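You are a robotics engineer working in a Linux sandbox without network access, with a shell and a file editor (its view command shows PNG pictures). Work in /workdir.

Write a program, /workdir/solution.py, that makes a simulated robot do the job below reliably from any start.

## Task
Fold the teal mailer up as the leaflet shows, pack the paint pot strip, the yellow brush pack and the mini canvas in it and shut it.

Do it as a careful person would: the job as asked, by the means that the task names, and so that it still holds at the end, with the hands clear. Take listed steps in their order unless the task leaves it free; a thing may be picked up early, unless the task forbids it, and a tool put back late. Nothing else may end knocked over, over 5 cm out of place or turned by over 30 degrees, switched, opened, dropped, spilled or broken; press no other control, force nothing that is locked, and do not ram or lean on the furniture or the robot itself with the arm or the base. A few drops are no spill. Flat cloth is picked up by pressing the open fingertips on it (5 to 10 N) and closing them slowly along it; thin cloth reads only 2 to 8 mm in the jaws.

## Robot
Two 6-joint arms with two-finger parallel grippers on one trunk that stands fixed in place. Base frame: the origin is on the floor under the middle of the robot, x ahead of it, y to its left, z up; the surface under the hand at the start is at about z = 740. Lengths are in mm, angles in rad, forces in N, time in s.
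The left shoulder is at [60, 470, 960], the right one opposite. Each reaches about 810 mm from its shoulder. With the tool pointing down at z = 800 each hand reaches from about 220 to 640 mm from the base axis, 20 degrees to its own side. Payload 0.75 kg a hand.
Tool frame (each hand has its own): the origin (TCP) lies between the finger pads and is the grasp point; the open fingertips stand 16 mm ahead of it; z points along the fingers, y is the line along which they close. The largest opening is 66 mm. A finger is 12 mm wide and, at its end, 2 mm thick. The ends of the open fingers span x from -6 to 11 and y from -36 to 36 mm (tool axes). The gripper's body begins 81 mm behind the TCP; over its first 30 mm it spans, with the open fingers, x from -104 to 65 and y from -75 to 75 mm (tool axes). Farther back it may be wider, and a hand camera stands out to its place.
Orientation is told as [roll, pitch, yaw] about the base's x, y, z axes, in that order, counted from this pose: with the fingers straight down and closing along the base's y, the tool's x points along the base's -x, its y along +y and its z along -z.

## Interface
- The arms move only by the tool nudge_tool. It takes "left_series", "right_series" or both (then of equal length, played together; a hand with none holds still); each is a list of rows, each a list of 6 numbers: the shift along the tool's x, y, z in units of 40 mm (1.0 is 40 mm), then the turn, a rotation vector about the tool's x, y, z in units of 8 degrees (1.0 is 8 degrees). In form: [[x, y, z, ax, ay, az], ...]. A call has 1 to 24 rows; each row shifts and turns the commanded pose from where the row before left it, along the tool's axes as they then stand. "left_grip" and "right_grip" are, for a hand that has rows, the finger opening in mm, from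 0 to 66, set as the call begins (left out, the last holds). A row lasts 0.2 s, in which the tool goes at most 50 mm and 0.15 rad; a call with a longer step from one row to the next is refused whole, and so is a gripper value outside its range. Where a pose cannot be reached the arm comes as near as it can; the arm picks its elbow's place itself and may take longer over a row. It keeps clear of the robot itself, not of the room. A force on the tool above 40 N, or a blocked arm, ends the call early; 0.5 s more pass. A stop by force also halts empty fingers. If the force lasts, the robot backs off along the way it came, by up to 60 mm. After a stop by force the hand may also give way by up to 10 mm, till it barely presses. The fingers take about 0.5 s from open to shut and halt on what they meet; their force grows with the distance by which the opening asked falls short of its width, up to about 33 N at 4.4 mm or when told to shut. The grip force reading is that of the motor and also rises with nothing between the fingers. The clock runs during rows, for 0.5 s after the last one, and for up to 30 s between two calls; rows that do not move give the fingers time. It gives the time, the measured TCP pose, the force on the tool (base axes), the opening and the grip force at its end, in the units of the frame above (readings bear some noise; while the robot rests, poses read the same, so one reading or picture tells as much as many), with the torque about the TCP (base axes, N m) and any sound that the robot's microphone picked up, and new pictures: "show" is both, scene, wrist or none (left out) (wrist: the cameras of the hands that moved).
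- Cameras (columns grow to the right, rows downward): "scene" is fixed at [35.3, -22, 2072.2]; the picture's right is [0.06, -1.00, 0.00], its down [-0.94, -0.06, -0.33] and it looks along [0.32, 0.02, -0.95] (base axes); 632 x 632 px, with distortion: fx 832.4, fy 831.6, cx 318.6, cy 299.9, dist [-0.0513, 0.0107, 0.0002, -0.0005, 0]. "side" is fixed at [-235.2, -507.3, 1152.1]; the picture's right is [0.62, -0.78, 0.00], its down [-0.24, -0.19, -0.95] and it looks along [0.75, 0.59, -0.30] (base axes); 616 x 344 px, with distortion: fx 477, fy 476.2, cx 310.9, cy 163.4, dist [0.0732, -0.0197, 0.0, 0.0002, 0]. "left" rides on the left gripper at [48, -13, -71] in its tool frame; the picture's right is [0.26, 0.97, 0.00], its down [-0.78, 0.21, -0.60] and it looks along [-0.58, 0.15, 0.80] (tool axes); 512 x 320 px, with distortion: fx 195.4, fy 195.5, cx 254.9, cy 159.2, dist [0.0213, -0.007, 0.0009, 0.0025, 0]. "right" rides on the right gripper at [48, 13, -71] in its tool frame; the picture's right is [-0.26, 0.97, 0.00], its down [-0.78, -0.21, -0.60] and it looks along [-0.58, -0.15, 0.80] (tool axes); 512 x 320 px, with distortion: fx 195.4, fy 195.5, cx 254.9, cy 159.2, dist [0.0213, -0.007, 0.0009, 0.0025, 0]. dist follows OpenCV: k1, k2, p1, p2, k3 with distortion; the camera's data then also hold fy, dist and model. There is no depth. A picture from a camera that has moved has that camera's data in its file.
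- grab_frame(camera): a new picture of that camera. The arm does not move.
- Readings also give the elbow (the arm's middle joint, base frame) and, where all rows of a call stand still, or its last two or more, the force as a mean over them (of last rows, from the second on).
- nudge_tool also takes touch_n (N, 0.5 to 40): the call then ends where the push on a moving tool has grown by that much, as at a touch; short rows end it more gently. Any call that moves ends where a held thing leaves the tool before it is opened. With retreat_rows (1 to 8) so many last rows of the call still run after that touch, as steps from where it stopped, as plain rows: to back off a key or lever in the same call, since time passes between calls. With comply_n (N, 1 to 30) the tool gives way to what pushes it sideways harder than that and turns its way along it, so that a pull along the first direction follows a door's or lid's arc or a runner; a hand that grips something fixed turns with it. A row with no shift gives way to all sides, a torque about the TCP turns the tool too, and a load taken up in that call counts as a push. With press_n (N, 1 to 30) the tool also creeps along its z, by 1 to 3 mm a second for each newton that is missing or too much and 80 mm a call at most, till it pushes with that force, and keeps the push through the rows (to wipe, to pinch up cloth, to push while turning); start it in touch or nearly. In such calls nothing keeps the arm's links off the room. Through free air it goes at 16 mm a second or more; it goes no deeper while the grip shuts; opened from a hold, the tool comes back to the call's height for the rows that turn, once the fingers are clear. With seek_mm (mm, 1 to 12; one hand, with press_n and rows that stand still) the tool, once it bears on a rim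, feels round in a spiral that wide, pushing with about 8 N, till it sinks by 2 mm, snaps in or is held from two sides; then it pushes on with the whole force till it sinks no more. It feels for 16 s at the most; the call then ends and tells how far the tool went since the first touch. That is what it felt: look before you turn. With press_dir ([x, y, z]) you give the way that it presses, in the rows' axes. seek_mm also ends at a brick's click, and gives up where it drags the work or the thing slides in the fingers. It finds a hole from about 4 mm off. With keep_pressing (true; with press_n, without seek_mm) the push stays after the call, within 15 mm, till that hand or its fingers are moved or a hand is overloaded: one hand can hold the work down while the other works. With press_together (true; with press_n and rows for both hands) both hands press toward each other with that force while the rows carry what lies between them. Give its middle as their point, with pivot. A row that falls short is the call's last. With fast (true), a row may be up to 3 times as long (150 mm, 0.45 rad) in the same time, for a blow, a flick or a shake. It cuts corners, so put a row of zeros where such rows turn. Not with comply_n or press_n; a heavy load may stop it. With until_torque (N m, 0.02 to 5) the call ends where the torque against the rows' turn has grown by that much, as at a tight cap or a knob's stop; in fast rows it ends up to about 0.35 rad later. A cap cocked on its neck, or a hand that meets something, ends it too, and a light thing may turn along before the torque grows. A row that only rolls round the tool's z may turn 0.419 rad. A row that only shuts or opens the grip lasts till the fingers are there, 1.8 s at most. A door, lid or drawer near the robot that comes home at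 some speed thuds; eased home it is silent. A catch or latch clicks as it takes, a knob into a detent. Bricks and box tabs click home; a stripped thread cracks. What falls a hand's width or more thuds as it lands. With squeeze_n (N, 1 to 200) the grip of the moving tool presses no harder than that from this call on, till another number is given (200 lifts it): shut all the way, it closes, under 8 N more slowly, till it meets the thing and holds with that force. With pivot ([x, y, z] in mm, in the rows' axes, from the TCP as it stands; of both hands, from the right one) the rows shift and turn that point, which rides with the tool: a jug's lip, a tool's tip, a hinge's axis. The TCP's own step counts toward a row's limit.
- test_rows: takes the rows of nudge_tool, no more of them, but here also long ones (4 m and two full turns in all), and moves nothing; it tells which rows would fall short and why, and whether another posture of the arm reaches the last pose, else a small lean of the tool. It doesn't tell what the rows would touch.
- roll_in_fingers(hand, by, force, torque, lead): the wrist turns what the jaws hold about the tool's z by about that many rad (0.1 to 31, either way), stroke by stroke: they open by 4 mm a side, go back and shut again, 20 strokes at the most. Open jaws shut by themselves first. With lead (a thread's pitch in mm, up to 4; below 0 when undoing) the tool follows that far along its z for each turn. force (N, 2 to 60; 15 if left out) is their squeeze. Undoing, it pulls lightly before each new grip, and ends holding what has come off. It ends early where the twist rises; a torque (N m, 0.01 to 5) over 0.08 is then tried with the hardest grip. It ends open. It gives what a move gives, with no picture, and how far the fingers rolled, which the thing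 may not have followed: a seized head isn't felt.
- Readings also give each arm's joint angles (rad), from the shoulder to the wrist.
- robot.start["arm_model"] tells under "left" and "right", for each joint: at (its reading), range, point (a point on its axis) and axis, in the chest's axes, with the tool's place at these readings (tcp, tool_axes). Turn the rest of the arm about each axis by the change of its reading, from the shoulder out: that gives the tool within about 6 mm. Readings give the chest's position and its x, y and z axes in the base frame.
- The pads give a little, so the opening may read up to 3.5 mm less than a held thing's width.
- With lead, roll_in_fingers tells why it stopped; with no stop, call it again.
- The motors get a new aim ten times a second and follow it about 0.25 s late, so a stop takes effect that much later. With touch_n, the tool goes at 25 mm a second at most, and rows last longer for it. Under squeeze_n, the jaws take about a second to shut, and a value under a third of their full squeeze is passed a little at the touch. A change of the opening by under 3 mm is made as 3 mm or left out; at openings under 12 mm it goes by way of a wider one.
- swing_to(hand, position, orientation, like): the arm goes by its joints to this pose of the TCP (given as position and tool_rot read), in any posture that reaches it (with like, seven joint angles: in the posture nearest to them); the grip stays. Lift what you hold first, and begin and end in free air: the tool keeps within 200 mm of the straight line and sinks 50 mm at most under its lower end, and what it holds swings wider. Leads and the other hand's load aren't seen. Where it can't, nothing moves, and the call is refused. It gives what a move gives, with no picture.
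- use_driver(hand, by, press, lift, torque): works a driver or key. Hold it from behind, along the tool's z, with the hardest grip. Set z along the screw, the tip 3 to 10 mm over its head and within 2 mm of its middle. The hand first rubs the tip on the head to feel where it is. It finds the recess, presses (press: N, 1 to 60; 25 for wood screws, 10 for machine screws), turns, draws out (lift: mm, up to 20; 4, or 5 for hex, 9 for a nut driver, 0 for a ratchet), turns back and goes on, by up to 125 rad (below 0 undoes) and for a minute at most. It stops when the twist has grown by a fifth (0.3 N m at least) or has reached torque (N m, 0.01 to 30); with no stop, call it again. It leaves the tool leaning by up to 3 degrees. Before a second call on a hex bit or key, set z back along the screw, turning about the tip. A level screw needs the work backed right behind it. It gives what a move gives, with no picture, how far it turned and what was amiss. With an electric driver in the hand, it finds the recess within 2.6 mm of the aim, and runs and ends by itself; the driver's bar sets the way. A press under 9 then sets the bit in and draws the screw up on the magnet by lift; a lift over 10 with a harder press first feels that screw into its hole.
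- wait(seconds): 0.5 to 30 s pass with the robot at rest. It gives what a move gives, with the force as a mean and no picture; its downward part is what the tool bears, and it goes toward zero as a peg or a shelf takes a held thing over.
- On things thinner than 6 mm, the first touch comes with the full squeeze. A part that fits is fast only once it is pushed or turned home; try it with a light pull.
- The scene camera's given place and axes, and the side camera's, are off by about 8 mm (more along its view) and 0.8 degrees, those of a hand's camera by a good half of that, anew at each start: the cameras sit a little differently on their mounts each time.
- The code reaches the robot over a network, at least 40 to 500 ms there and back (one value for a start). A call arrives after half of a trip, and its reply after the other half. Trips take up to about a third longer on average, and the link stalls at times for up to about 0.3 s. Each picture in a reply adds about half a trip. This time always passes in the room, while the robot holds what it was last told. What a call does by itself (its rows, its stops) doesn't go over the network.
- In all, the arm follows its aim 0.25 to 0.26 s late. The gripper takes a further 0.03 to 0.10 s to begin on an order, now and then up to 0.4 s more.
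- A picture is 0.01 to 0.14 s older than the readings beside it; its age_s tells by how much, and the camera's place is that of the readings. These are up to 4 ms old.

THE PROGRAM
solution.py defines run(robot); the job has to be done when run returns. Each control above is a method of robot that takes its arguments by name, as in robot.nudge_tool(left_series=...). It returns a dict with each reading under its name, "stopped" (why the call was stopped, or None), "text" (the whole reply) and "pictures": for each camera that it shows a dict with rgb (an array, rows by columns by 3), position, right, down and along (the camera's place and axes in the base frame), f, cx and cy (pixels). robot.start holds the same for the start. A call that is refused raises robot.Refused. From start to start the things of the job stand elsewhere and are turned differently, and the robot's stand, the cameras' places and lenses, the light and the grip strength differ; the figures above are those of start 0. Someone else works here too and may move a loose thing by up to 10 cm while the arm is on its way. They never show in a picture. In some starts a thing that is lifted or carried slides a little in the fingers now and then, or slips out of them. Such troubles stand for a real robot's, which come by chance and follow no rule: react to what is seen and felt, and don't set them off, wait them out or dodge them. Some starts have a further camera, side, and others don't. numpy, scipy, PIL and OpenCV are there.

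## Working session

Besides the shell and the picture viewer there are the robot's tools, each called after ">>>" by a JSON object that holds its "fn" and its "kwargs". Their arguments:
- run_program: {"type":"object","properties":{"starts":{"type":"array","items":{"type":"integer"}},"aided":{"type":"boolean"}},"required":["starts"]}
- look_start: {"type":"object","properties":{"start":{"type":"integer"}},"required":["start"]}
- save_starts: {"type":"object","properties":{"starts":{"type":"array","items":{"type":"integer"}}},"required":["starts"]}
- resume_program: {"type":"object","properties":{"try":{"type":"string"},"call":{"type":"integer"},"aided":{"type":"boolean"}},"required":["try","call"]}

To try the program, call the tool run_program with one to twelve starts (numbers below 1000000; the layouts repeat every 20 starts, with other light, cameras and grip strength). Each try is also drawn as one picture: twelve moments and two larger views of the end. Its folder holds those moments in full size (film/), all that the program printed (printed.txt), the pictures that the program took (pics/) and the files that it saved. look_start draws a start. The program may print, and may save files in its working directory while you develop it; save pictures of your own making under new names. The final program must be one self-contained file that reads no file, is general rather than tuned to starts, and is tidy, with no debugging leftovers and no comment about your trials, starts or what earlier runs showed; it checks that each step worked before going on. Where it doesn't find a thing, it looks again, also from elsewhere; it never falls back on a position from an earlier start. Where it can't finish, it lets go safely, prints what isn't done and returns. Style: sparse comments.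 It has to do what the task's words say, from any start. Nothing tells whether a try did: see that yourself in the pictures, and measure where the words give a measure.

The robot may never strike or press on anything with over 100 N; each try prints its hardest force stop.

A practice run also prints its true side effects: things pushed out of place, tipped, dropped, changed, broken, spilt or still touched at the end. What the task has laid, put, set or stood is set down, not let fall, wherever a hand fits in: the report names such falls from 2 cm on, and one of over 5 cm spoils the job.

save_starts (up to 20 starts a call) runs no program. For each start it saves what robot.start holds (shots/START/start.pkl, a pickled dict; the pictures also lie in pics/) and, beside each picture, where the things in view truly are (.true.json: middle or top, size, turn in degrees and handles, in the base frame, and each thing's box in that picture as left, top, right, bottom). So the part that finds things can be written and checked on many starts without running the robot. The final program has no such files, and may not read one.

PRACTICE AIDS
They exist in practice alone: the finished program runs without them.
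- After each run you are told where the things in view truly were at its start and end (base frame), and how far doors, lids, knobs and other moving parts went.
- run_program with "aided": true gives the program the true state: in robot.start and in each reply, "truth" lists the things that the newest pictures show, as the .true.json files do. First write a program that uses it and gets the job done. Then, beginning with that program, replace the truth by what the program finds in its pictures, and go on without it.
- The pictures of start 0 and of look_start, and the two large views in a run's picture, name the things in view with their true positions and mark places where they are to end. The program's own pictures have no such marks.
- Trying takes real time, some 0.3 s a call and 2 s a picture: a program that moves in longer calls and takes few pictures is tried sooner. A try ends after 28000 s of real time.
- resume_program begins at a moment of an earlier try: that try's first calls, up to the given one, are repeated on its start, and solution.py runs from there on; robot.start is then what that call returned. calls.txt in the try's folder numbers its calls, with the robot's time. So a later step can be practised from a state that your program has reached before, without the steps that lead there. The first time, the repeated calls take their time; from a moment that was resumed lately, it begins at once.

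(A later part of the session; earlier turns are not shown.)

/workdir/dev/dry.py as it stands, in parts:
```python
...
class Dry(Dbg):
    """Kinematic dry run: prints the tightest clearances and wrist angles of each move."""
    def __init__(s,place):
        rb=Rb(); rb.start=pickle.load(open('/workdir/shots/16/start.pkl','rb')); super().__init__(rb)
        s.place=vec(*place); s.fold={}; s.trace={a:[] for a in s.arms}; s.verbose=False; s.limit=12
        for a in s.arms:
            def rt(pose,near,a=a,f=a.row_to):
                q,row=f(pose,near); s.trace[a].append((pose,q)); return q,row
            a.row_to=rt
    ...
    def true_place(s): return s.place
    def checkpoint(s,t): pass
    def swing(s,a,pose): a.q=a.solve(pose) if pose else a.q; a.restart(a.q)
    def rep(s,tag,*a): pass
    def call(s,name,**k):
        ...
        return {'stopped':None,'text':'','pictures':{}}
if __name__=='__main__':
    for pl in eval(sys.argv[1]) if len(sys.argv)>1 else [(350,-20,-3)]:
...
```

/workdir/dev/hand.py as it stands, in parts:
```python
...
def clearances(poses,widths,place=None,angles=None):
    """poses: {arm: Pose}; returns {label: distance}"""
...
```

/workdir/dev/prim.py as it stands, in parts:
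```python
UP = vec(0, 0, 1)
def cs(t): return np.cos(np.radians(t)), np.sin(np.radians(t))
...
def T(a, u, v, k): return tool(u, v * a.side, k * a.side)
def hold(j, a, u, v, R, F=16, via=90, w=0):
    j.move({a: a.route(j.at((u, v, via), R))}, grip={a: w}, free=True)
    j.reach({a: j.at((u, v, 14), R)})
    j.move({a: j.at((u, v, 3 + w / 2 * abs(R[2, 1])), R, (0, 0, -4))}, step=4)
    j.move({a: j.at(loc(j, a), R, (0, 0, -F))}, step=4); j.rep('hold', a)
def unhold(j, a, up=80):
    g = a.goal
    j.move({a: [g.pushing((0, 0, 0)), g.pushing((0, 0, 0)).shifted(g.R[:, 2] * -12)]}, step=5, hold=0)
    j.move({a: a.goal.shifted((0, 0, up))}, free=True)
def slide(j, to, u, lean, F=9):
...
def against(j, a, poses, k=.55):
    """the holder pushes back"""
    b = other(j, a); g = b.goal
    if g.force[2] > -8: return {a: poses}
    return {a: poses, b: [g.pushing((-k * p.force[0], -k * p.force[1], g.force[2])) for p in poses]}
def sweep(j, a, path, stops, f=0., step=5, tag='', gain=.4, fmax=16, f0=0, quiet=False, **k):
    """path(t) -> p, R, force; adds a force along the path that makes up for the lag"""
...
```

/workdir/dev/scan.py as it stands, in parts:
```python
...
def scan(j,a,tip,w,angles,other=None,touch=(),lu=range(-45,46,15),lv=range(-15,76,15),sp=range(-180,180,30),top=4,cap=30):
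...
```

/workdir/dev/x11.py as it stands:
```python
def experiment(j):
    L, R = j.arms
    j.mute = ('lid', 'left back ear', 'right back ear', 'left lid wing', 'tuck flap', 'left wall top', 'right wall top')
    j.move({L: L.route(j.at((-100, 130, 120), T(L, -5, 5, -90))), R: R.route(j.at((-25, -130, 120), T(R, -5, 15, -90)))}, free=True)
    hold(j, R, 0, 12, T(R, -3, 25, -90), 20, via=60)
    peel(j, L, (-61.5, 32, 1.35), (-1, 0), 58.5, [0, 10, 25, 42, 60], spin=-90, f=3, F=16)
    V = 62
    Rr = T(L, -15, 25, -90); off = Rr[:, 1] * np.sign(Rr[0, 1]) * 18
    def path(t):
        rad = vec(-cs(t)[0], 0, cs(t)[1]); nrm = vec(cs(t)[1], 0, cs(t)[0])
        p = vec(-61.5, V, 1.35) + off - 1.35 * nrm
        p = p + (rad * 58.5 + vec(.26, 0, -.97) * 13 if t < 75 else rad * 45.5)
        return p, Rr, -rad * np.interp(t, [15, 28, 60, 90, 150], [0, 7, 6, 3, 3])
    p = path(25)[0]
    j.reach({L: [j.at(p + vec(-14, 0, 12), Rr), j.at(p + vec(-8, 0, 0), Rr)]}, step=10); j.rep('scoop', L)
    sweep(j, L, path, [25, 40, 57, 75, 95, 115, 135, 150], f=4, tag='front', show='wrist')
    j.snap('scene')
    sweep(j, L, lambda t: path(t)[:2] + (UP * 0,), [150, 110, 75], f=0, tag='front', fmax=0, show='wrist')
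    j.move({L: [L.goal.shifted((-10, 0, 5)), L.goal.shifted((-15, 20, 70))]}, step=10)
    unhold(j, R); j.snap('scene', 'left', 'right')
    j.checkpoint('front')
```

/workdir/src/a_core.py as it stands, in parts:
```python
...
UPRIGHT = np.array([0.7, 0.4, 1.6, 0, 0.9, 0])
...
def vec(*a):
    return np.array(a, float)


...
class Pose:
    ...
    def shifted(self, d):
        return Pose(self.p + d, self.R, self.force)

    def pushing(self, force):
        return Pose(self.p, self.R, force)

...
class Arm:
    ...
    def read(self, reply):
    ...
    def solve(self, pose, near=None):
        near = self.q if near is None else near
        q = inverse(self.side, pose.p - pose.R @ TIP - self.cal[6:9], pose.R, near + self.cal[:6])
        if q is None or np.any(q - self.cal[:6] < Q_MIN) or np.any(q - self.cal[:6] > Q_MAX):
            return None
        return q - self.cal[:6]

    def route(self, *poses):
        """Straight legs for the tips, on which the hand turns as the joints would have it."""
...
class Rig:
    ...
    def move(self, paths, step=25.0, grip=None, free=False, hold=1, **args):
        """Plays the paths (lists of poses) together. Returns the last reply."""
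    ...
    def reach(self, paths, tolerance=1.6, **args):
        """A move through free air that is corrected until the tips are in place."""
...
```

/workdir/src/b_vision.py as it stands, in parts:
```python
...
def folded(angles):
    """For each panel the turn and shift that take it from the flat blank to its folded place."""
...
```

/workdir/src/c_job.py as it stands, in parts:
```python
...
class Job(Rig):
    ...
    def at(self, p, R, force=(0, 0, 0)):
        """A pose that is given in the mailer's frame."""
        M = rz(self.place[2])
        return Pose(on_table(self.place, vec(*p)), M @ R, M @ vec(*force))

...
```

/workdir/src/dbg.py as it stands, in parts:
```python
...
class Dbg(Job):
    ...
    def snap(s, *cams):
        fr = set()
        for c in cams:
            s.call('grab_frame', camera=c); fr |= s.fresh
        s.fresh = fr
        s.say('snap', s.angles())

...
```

```bash
cd /workdir; cat > dev/opt.py <<'E'
exec(open('/workdir/dev/scan.py').read())
def worst(j, poses, widths, angles, touch={}, cap=25):
    out=[]
    for a,ps in poses.items():
        q=a.solve(ps,UPRIGHT)
        if q is None: return [(-60,a.name+' reach')]
        q=np.degrees(q); out+=[(q[4]-8,a.name+' J5'),((q[2]-25),a.name+' elbow'),(178-abs(q[5]),a.name+' J6'),(178-abs(q[3]),a.name+' J4')]
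    for n,d in clearances(poses,widths,j.place,angles).items():
        h,o=n.split('/')
        if h[2]=='f' and (o=='table' or o in touch.get(h[0],())):
            if d>-3.5: continue
        out.append((d,n))
    return sorted(out)
def search(f,x0,sig,lo,hi,iters=40,pop=16,seed=0):
    rng=np.random.default_rng(seed); x=np.array(x0,float); sig=np.array(sig,float); best=f(x)[0]
    for it in range(iters):
        for k in range(pop):
            y=np.clip(x+sig*rng.normal(size=len(x))*(rng.random(len(x))<.4)*rng.choice([1,.4]),lo,hi); s=f(y)[0]
            if s>best: best,x=s,y
    print(np.round(x),round(best,1)); [print('   ',l) for l in f(x)[1]]
    return x
def score(rows,cap=22):
    s=0;L=[]
    for tag,w in rows:
        s-=sum((cap-d)**2 for d,n in w if d<cap); L.append('%s '%tag+' '.join('%s %.0f'%(n,d) for d,n in w[:3]))
    return s,L
E
cat > tmp/t5.py <<'E'
exec(open('/workdir/dev/opt.py').read())
import time
j=Dry((400,0,0)); L,R=j.arms
FLAT=('base','right outer wall','right wall top','right inner wall','front wall')
def f(x):
    B,Y,uh,vh,hu,hv,hk,d1,d2,pu,pv,lv1=x; j.place=vec(B,Y,0); rows=[]
    H=j.at((uh,vh,4),T(R,hu,hv,hk))
    for t,V,Rr,r in ((0,vh+d1,T(L,-10,lv1,K1),58.5),(60,vh+d1,T(L,-10,lv1,K1),58.5),(28,vh+d2,T(L,pu,pv,K2),52),(90,vh+d2,T(L,pu,pv,K2),45),(125,vh+d2,T(L,pu,pv,K2),45),(150,vh+d2,T(L,pu,pv,K2),45)):
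        off=Rr[:,1]*np.sign(Rr[0,1])*18
        p=vec(-61.5,V,1.35)+off+vec(-cs(t)[0],0,cs(t)[1])*r+(vec(-3,0,-9) if t==28 else 0)
        if t==0: p[2]=4+6*np.sin(np.radians(lv1))
        w=worst(j,{L:j.at(p,Rr),R:H},{L:36,R:0},{'back wall':77,'lid':5,'front wall':t},{'L':FLAT,'R':FLAT})
        w=[e for e in w if not(e[1][:3]=='L.f' and e[1].endswith('front wall'))]
        if V<-90: w.append((-90-V and 22+(V+90)*3,'V'))
        rows.append((t,w))
    s,Ls=score(rows); return s-.15*d1**2-.05*d2**2-.3*hv**2*.3-lv1**2,Ls
K1,K2=eval(sys.argv[1]) if len(sys.argv)>1 else (-90,-90)
t0=time.time()
search(f,[405,20,30,-122,0,25,0,34,34,-15,25,5],[8,10,8,10,6,5,15,8,8,4,6,3],[390,-30,0,-140,-30,0,-60,0,0,-25,0,0],[420,30,45,-60,30,32,60,70,70,-10,35,12],iters=14)
print(time.time()-t0)
search(f,[405,0,0,-50,0,25,90,30,50,-15,25,0],[8,10,8,20,6,5,15,8,8,4,6,3],[390,-30,-20,-140,-30,0,45,0,0,-25,0,0],[420,30,45,20,30,32,135,70,70,-10,35,12],iters=14)
E
timeout 550 python3 tmp/t5.py
```

```text
[ 406.    5.   23. -125.    1.   32.    2.   52.   59.  -13.   17.    4.] -715.2
    0 L.f-1/right front ear 19 L.f+1/right front ear 20 R.d405/right lid wing 21
    60 L.f-1/right front ear 20 R.d405/right lid wing 21 R.f+1/right back ear 22
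    28 R.d405/right lid wing 21 R.f+1/right back ear 22 R.f-1/right back ear 22
    90 R.d405/right lid wing 21 R.f+1/right back ear 22 R.f-1/right back ear 22
    125 R.d405/right lid wing 21 R.f+1/right back ear 22 R.f-1/right back ear 22
    150 L.d405/R.rail 20 R.d405/right lid wing 21 R.f+1/right back ear 22
25.925488710403442
[413.  -1.  -8.  -3.  -2.  18.  89.  34.  64. -10.  18.  11.] -2285.2
    0 R.rail/lid 11 L.d405/R.rail 17 R.rail/back wall 22
    60 R.rail/lid 11 R.rail/back wall 22 R.rail/front wall 23
    28 R.rail/lid 11 left J5 14 L.f-1/left front ear 18
    90 R.rail/lid 11 R.rail/front wall 18 L.f-1/left front ear 18
    125 R.rail/lid 11 L.d405/R.wrist 19 L.f-1/left front ear 20
    150 R.f-1/front wall -7 R.rail/lid 11 L.d405/R.wrist 17
```

```bash
cd /workdir; python3 - <<'E'
s=open('dev/prim.py').read()
s=s.replace("""    return {a: poses, b:""","""    def aimed(p):
        F, d = p.force * vec(1, 1, 0), (g.p - p.p) * vec(1, 1, 0)
        side = np.cross(UP, F)
        return p.pushing(p.force + side * np.clip(.7 * (side @ d) / max(F @ d, 1e-6), -.4, .4)) if F @ d > 0 else p
    poses = [aimed(p) for p in poses]
    return {a: poses, b:""")
open('dev/prim.py','w').write(s)
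s=open('dev/x11.py').read()
s=s.replace("R.route(j.at((-25, -130, 120), T(R, -5, 15, -90)))","R.route(j.at((-10, -170, 100), T(R, 0, 25, 0)))")
s=s.replace("hold(j, R, 0, 12, T(R, -3, 25, -90), 20, via=60)","hold(j, R, 25, -126, T(R, 0, 28, 0), 19, via=50)")
s=s.replace("(-61.5, 32, 1.35)","(-61.5, -82, 1.35)").replace("V = 62","V = -72").replace("T(L, -15, 25, -90)","T(L, -13, 20, -90)").replace("(-100, 130, 120)","(-100, 60, 130)")
s=s.replace("def experiment(j):\n    L, R = j.arms\n","def experiment(j):\n    L, R = j.arms\n    slide(j, (408, 15, 0), -25, 0)\n")
open('dev/x11.py','w').write(s)
E
dev/mk x11 && python3 dev/dry.py "[(387,2,1.5)]"; dev/mk x11 runs/028_start16/state_B.txt
```

```text
done (387, 2, 1.5) 37
```

>>> {"fn": "resume_program", "kwargs": {"try": "028_start16", "call": 122, "aided": true}}

```text
start 16: the program ran to its end; ended at 336 s after 43 calls; force stops 0; side effects: none; picture: runs/030_start16/film.png
truly, at the start (base frame, mm): teal mailer middle [350.0, -20.0, 741.0], turned -93.0 degrees; paint pot strip middle [442.0, 382.0, 749.0], turned 10.0 degrees; teal mailer inside top [354.0, -20.0, 743.0], turned -93.0 degrees; yellow brush pack middle [593.0, -249.0, 748.0], turned 50.0 degrees; mini canvas middle [454.0, -358.0, 748.0], turned 92.0 degrees; teal mailer left wall top middle [360.0, 146.0, 741.0], turned to 0.0 degrees (shut 90.0, open 0.0); teal mailer left inner wall middle [362.0, 178.0, 741.0], turned to 0.0 degrees (shut 90.0, open 0.0); teal mailer left outer wall middle [358.0, 113.0, 741.0], turned to 0.0 degrees (shut 90.0, open 0.0); teal mailer left back ear middle [447.0, 102.0, 741.0], turned to 0.0 degrees (shut 90.0, open 0.0); teal mailer left front ear middle [268.0, 112.0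, 741.0], turned to -0.0 degrees (shut 90.0, open 0.0); teal mailer left lid wing middle [538.0, 83.0, 741.0], turned to 0.0 degrees (shut 90.0, open 0.0); teal mailer back wall middle [441.0, -25.0, 741.0], turned to -0.0 degrees (shut 90.0, open 0.0); teal mailer right wall top middle [341.0, -185.0, 741.0], turned to 0.0 degrees (shut 90.0, open 0.0); teal mailer right inner wall middle [339.0, -218.0, 741.0], turned to 0.0 degrees (shut 90.0, open 0.0); teal mailer right outer wall middle [343.0, -153.0, 741.0], turned to 0.0 degrees (shut 90.0, open 0.0); teal mailer right back ear middle [433.0, -152.0, 741.0], turned to 0.0 degrees (shut 90.0, open 0.0)
truly, at the end (base frame, mm): teal mailer middle [409.0, 13.0, 741.0], turned -91.0 degrees; paint pot strip middle [442.0, 382.0, 749.0], turned 10.0 degrees; teal mailer inside top [413.0, 13.0, 743.0], turned -91.0 degrees; yellow brush pack middle [593.0, -249.0, 748.0], turned 50.0 degrees; mini canvas middle [454.0, -358.0, 748.0], turned 92.0 degrees; teal mailer right lid wing middle [502.0, -102.0, 857.0], turned to 0.3 degrees (shut 90.0, open 0.0); teal mailer right back ear middle [480.0, -115.0, 768.0], turned to -4.3 degrees (shut 90.0, open 0.0); teal mailer right outer wall middle [407.0, -120.0, 741.0], turned to -0.0 degrees (shut 90.0, open 0.0); teal mailer right wall top middle [407.0, -153.0, 742.0], turned to 0.8 degrees (shut 90.0, open 0.0); teal mailer front wall middle [342.0, 14.0, 770.0], turned to 78.6 degrees (shut 90.0, open 0.0); teal mailer right front ear middle [340.0, -113.0, 769.0], turned to -1.6 degrees (shut 90.0, open 0.0); teal mailer right inner wall middle [406.0, -185.0, 742.0], turned to 0.0 degrees (shut 90.0, open 0.0); teal mailer lid middle [504.0, 12.0, 856.0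], turned to 5.2 degrees (shut 90.0, open 0.0); teal mailer back wall middle [480.0, 12.0, 770.0], turned to 71.2 degrees (shut 90.0, open 0.0); teal mailer tuck flap middle [525.0, 11.0, 939.0], turned to -1.1 degrees (shut 90.0, open 0.0); teal mailer left front ear middle [343.0, 141.0, 769.0], turned to -1.6 degrees (shut 90.0, open 0.0)
truly, parts that move: teal mailer left wall top turns from 90 (shut) to 0 (open) degrees: 0 at the start, 0 to 0.8 on the way, 0.8 at the end; teal mailer left inner wall turns from 90 (shut) to 0 (open) degrees: 0 at the start, 0 to 0 on the way, -0 at the end; teal mailer left outer wall turns from 90 (shut) to 0 (open) degrees: 0 at the start, -0.1 to 0 on the way, 0 at the end; teal mailer left back ear turns from 90 (shut) to 0 (open) degrees: 0 at the start, -4.3 to 0 on the way, -4.3 at the end; teal mailer left front ear turns from 90 (shut) to 0 (open) degrees: -0 at the start, -10.5 to 0.2 on the way, -1.6 at the end; teal mailer left lid wing turns from 90 (shut) to 0 (open) degrees: 0 at the start, 0 to 2.8 on the way, 2.8 at the end; teal mailer back wall turns from 90 (shut) to 0 (open) degrees: -0 at the start, -0 to 71.2 on the way, 71.2 at the end; teal mailer right wall top turns from 90 (shut) to 0 (open) degrees: 0 at the start, 0 to 0.8 on the way, 0.8 at the end
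126 slid L [-32.3 134.9   4.9] e[-4.7 -2.3 -0.1] F[-8  2 14] w0 | R [ -27.3 -139.     3.7] e[ 0.3 -2.2  0.1] F[-9 -9 16] w0 | box [-2.8 -2.5  0.5] t0 z0 lbe=-4 lwt=1 rbe=-4 rwt=1
128 up box [-0.8 -0.5  0.5] t0 z0 lbe=-4 llw=3 lwt=1 rbe=-4 rwt=1
133 hold R [  24.4 -126.2    4.7] e[ 0.2 -0.2  0. ] F[-1  0 21] w0 | box [0. 0. 0.] t0 z0 bw=71
140 in L [-100.8  -80.9    6.5] e[1.5 1.1 0.3] F[-10   0  12] w38 | box [0. 0. 0.] t0 z1 bw=71
141 peel 10 f 3.0 lag 2.6 L [-99.7 -81.4  14. ] e[ 0.2 -0.5 -2.7] F[-8 -2 -5] w39 | box [0. 0. 0.] t0 z1 bw=71 fw=8
142 peel 25 f 3.8 lag 10.5 L [-98.5 -81.1  21.2] e[ -3.2  -0.2 -10.1] F[-9 -3 -6] w38 | box [0. 0. 0.] t1 z2 bw=71 fw=15 row=1
143 peel 42 f 6.9 lag 14.3 L [-93.5 -80.   33.5] e[ -7.8   0.9 -12.2] F[-15  11   1] w38 | box [2. 1. 0.] t1 z3 bw=71 fw=27 row=1
144 peel 60 f 11.2 lag -12.3 L [-57.4 -78.5  57.3] e[14.2  2.4  0.1] F[-9  7  0] w37 | box [2. 1. 0.] t0 z0 bw=71 fw=74
145 off box [ 2.  1. -1.] t0 z0 bw=71 fw=36
149 scoop L [-101.3  -68.5   15.2] e[ 0.9  2.8 -1. ] F[1 1 2] w36 | box [ 2.  1. -1.] t0 z0 bw=71 fw=25
150 front 40 f 4.0 lag -5.3 L [-78.2 -70.3  29.6] e[8.1 1.  0.3] F[-3  1 -4] w36 | box [ 2.  1. -1.] t0 z0 bw=71 fw=45
151 front 57 f 1.9 lag 5.1 L [-74.8 -68.6  33.9] e[-1.2  2.7 -7.1] F[-5  4  0] w36 | box [ 2.  1. -1.] t0 z1 bw=71 fw=51
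152 front 75 f 3.9 lag 5.5 L [-60.7 -69.6  43. ] e[-3.7  1.7 -5.9] F[-6  6  1] w37 | box [ 2.  1. -1.] t0 z1 bw=71 fw=67
153 front 95 f 6.1 lag 8.6 L [-50.3 -72.5  45.4] e[-8.9 -1.2 -5.4] F[-10   8   2] w37 | box [ 2.  1. -1.] t1 z2 bw=71 fw=79 row=1
154 front 115 f 9.5 lag 4.4 L [-32.4 -73.5  43.1] e[-6.5 -2.2 -4. ] F[-8  6  5] w37 | box [ 2.  1. -1.] t0 z0 bw=71 fw=108
155 front 135 f 11.3 lag 1.6 L [-18.2 -73.3  34.9] e[-5.5 -2.  -3.5] F[-6  4  8] w36 | box [ 2.  1. -1.] t0 z0 bw=71 fw=136 lfe=-1 rfe=-1
156 front 150 f 11.9 lag 7.9 L [-15.3 -73.7  32.3] e[-10.1  -2.4   3.1] F[-12  14  22] w37 | box [ 2.  1. -1.] t0 z0 bw=71 fw=141 lfe=-7 rfe=-7
157 snap box [ 3.  1. -1.] t0 z0 bw=71 fw=142 lfe=-10 rfe=-11
158 front 110 f 0.0 lag 5.3 L [-35.6 -74.2  47.4] e[-5.9 -2.9 -1.1] F[ 2 -8 -2] w36 | box [ 3. -0. -1.] t0 z0 bw=71 fw=101 lfe=-2 rfe=-2
159 front 75 f 0.0 lag -1.3 L [-56.  -71.4  49.8] e[ 1.  -0.1  0.9] F[ 5 -7 -3] w36 | box [ 3. -0. -1.] t0 z0 bw=71 fw=79 lfe=-2 rfe=-2
165 snap box [ 3. -0. -1.] t0 z0 bw=71 fw=79 lfe=-2 rfe=-2
165 checkpoint front
```

```bash
cd /workdir; cat >> dev/prim.py <<'E'
def ear(j, a, end, top=150, dwell=0):
    s = a.side; wall = {1: 'back', -1: 'front'}[end]; name = '%s %s ear' % (a.name, wall)
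    th = j.T[wall + ' wall']['now']; R = T(a, 0, 52, -90)
    def path(t):
        M, o = folded({wall + ' wall': th, name: t})[name]; n = -M[:, 2]
        return M @ vec(end * 86, s * 143, 1.35) + o + n * (1.35 + 2 * abs(n @ R[:, 1]) + 6 * abs(n @ R[:, 0])), R, UP * 0
    p = path(-22)[0]
    j.reach({a: a.route(j.at(p - R[:, 2] * 60 + UP * 30, R)) + [j.at(p, R)]}, grip={a: 0}, tolerance=3)
    sweep(j, a, path, [-22, 20, 60, 100, 130, top], f=2, step=8, tag=name, show='wrist', fmax=9)
    if dwell: j.call('wait', seconds=dwell)
    sweep(j, a, path, [top, 65], f=0, step=10, tag='back', fmax=0, show='wrist')
    j.move({a: a.goal.shifted(a.goal.R[:, 2] * -70)}, free=True, show='wrist'); j.rep('off')
E
cat > dev/x13.py <<'E'
def experiment(j):
    L, R = j.arms
    j.mute = ('lid', 'left lid wing', 'tuck flap', 'left wall top', 'right wall top')
    j.place = j.true_place()
    for a, b in ((L, R), (R, L)):
        j.move({a: a.route(j.at((-60, 240 * a.side, 150), T(a, 0, 30, -90))), b: b.route(j.at((-15, 130 * b.side, 130), T(b, -5, 15, -90)))}, free=True)
        hold(j, b, -12, 45 * b.side, T(b, -5, 15, -90), 19)
        ear(j, a, -1)
        ear(j, a, 1, dwell=15 if a is L else 0)
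        unhold(j, b, 110)
    j.snap('scene', 'left', 'right')
    j.checkpoint('ears')
E
dev/mk x13 && sed -i 's/^if __name__/Dry.T={k:dict(now=75) for k in ("front wall","back wall")}\nif __name__/; s/s.limit=12/s.limit=12; s.T=dict(Dry.T)/' dev/dry.py && sed -i 's/^    def rep(s,tag,\*a): pass/    def rep(s,tag,*a): pass\n    def snap(s,*a): pass/' dev/dry.py && python3 dev/dry.py "[(409,13,0)]"; dev/mk x13 runs/030_start16/state_front.txt
```

```text
31 ear 756   right J5min 43 jump 15 elbow 123 J46 156
done (409, 13, 0) 48
```

```bash
cd /workdir; ls; wc -l src/* dev/*.py; cat dev/prim.py; cat dev/x13.py
```

```text
dev
pics
runs
shots
solution.py
src
start0
tmp
  288 src/a_core.py
  205 src/b_vision.py
   90 src/c_job.py
   91 src/dbg.py
   18 dev/base0.py
   81 dev/base1.py
   44 dev/dry.py
   34 dev/e1.py
   18 dev/e2.py
   24 dev/e3.py
   37 dev/e4.py
   21 dev/e5.py
   49 dev/hand.py
   42 dev/kin0.py
   20 dev/mont.py
   26 dev/opt.py
   86 dev/prim.py
   33 dev/scan.py
   48 dev/vis0.py
   21 dev/x1.py
   27 dev/x10.py
   22 dev/x11.py
   20 dev/x12.py
   12 dev/x13.py
   18 dev/x2.py
   48 dev/x3.py
   38 dev/x4.py
   24 dev/x5.py
   21 dev/x6.py
   28 dev/x7.py
   25 dev/x8.py
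   15 dev/x9.py
 1574 total
UP = vec(0, 0, 1)
def cs(t): return np.cos(np.radians(t)), np.sin(np.radians(t))
def loc(j, a): return rz(-j.place[2]) @ (a.pose().p - vec(*j.place[:2], TABLE))
def T(a, u, v, k): return tool(u, v * a.side, k * a.side)
def hold(j, a, u, v, R, F=16, via=90, w=0):
    j.move({a: a.route(j.at((u, v, via), R))}, grip={a: w}, free=True)
    j.reach({a: j.at((u, v, 14), R)})
    j.move({a: j.at((u, v, 3 + w / 2 * abs(R[2, 1])), R, (0, 0, -4))}, step=4)
    j.move({a: j.at(loc(j, a), R, (0, 0, -F))}, step=4); j.rep('hold', a)
def unhold(j, a, up=80):
    g = a.goal
    j.move({a: [g.pushing((0, 0, 0)), g.pushing((0, 0, 0)).shifted(g.R[:, 2] * -12)]}, step=5, hold=0)
    j.move({a: a.goal.shifted((0, 0, up))}, free=True)
def slide(j, to, u, lean, F=9):
    P = lambda a, z, f=0: j.at((u, 135 * a.side, z), T(a, lean, 3, -90), (0, 0, -f))
    j.move({a: a.route(P(a, 70)) for a in j.arms}, grip={a: 0 for a in j.arms}, free=True)
    j.reach({a: P(a, 13) for a in j.arms})
    j.move({a: P(a, 4, F) for a in j.arms}, step=4)
    at = {a: loc(j, a) for a in j.arms}
    Q = lambda a, z, f: j.at(at[a] + UP * z, T(a, lean, 3, -90), UP * -f)
    start = j.place.copy(); to = vec(*to); paths = {a: [] for a in j.arms}
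    n = int(max(norm(to[:2] - start[:2]), 2 * abs(to[2] - start[2])) / 10) + 2
    for k in range(1, n + 1):
        j.place = start + (to - start) * k / n
        for a in j.arms:
            q = Q(a, 0, F); paths[a].append(q.pushing(q.force + unit(q.p - (paths[a][-1] if paths[a] else a.pose()).p) * vec(1, 1, 0) * .45 * F))
    j.move(paths, step=10); j.rep('slid', *j.arms)
    j.move({a: [Q(a, 0, 0), Q(a, 10, 0)] for a in j.arms}, step=5, hold=0)
    j.move({a: Q(a, 80, 0) for a in j.arms}, free=True, show='wrist'); j.rep('up')
    j.place = j.true_place()

def on(name, angles, u, v, z=1.35):
    R, t = folded(angles)[name]; return R @ vec(u, v, z) + t
def other(j, a): return j.right if a is j.left else j.left
def against(j, a, poses, k=.55):
    """the holder pushes back"""
    b = other(j, a); g = b.goal
    if g.force[2] > -8: return {a: poses}
    def aimed(p):
        F, d = p.force * vec(1, 1, 0), (g.p - p.p) * vec(1, 1, 0)
        side = np.cross(UP, F)
        return p.pushing(p.force + side * np.clip(.7 * (side @ d) / max(F @ d, 1e-6), -.4, .4)) if F @ d > 0 else p
    poses = [aimed(p) for p in poses]
    return {a: poses, b: [g.pushing((-k * p.force[0], -k * p.force[1], g.force[2])) for p in poses]}
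def sweep(j, a, path, stops, f=0., step=5, tag='', gain=.4, fmax=16, f0=0, quiet=False, **k):
    """path(t) -> p, R, force; adds a force along the path that makes up for the lag"""
    way = lambda t: unit(path(t + .5)[0] - path(t - .5)[0])
    for t0, t1 in zip(stops, stops[1:]):
        ts = np.linspace(t0, t1, max(1, int(abs(t1 - t0) / step)) + 1)
        ps = []
        for i, t in enumerate(ts):
            p, R, F = path(t); ps.append(j.at(p, R, F + way(t) * (f0 + (f - f0) * i / (len(ts) - 1))))
        j.move(against(j, a, ps[1:]), step=30, hold=0, **k)
        lag = (path(t1)[0] - loc(j, a)) @ way(t1)
        if not quiet or t1 == stops[-1]: j.rep('%s %d f %.1f lag %.1f' % (tag, t1, f, lag), a)
        f0, f = f, np.clip(f + gain * lag, 0, fmax)
    return f0
def peel(j, a, hinge, out, L, stops, w=36, F=8, D=3, lean=10, f=2, spin=0, sink=10, release=True):
    hinge, out = vec(*hinge), vec(*out, 0)
    R = tool(lean * out[0], lean * out[1], spin * a.side)
    off = -R[:, 1] * np.sign(R[:, 1] @ out) * w / 2
    rad = lambda th: -(out * cs(th)[0] + UP * cs(th)[1])
    edge = lambda th, r=L: hinge - r * rad(th)
    e = edge(0) + off
    j.move({a: a.route(j.at(e + out * 7 + UP * 60, R))}, grip={a: w}, free=True)
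    j.reach({a: j.at(e + out * 7 + UP * 8, R)}, tolerance=2.5)
    j.move({a: j.at(e + out * 6, R, (0, 0, -D))}, step=3)
    e[2] = loc(j, a)[2]
    j.move(against(j, a, [j.at(e + out * 3, R, -UP * D), j.at(e, R, rad(0) * 8 - UP * D), j.at(e, R, rad(0) * F - UP * sink)]), step=2, hold=2); j.rep('in', a)
    d = loc(j, a) - edge(0) - off
    sweep(j, a, lambda t: (edge(t) + off + d, R, rad(t) * F * np.interp(t, [30, 70], [1, .7])), stops, f=f, step=3, tag='peel', gain=.3, show='wrist')
    t = stops[-1] * .5
    if release:
        j.move(against(j, a, [j.at(edge(t + 8) + off + d, R, rad(t) * 5), j.at(edge(t, L + 2) + off, R), j.at(edge(t, L + 16) + off, R), j.at(edge(t, L + 24) + off + UP * 10, R)]), step=6, show='wrist'); j.rep('off')
def ear(j, a, end, top=150, dwell=0):
    s = a.side; wall = {1: 'back', -1: 'front'}[end]; name = '%s %s ear' % (a.name, wall)
    th = j.T[wall + ' wall']['now']; R = T(a, 0, 52, -90)
    def path(t):
        M, o = folded({wall + ' wall': th, name: t})[name]; n = -M[:, 2]
        return M @ vec(end * 86, s * 143, 1.35) + o + n * (1.35 + 2 * abs(n @ R[:, 1]) + 6 * abs(n @ R[:, 0])), R, UP * 0
    p = path(-22)[0]
    j.reach({a: a.route(j.at(p - R[:, 2] * 60 + UP * 30, R)) + [j.at(p, R)]}, grip={a: 0}, tolerance=3)
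    sweep(j, a, path, [-22, 20, 60, 100, 130, top], f=2, step=8, tag=name, show='wrist', fmax=9)
    if dwell: j.call('wait', seconds=dwell)
    sweep(j, a, path, [top, 65], f=0, step=10, tag='back', fmax=0, show='wrist')
    j.move({a: a.goal.shifted(a.goal.R[:, 2] * -70)}, free=True, show='wrist'); j.rep('off')
def experiment(j):
    L, R = j.arms
    j.mute = ('lid', 'left lid wing', 'tuck flap', 'left wall top', 'right wall top')
    j.place = j.true_place()
    for a, b in ((L, R), (R, L)):
        j.move({a: a.route(j.at((-60, 240 * a.side, 150), T(a, 0, 30, -90))), b: b.route(j.at((-15, 130 * b.side, 130), T(b, -5, 15, -90)))}, free=True)
        hold(j, b, -12, 45 * b.side, T(b, -5, 15, -90), 19)
        ear(j, a, -1)
        ear(j, a, 1, dwell=15 if a is L else 0)
        unhold(j, b, 110)
    j.snap('scene', 'left', 'right')
    j.checkpoint('ears')
```

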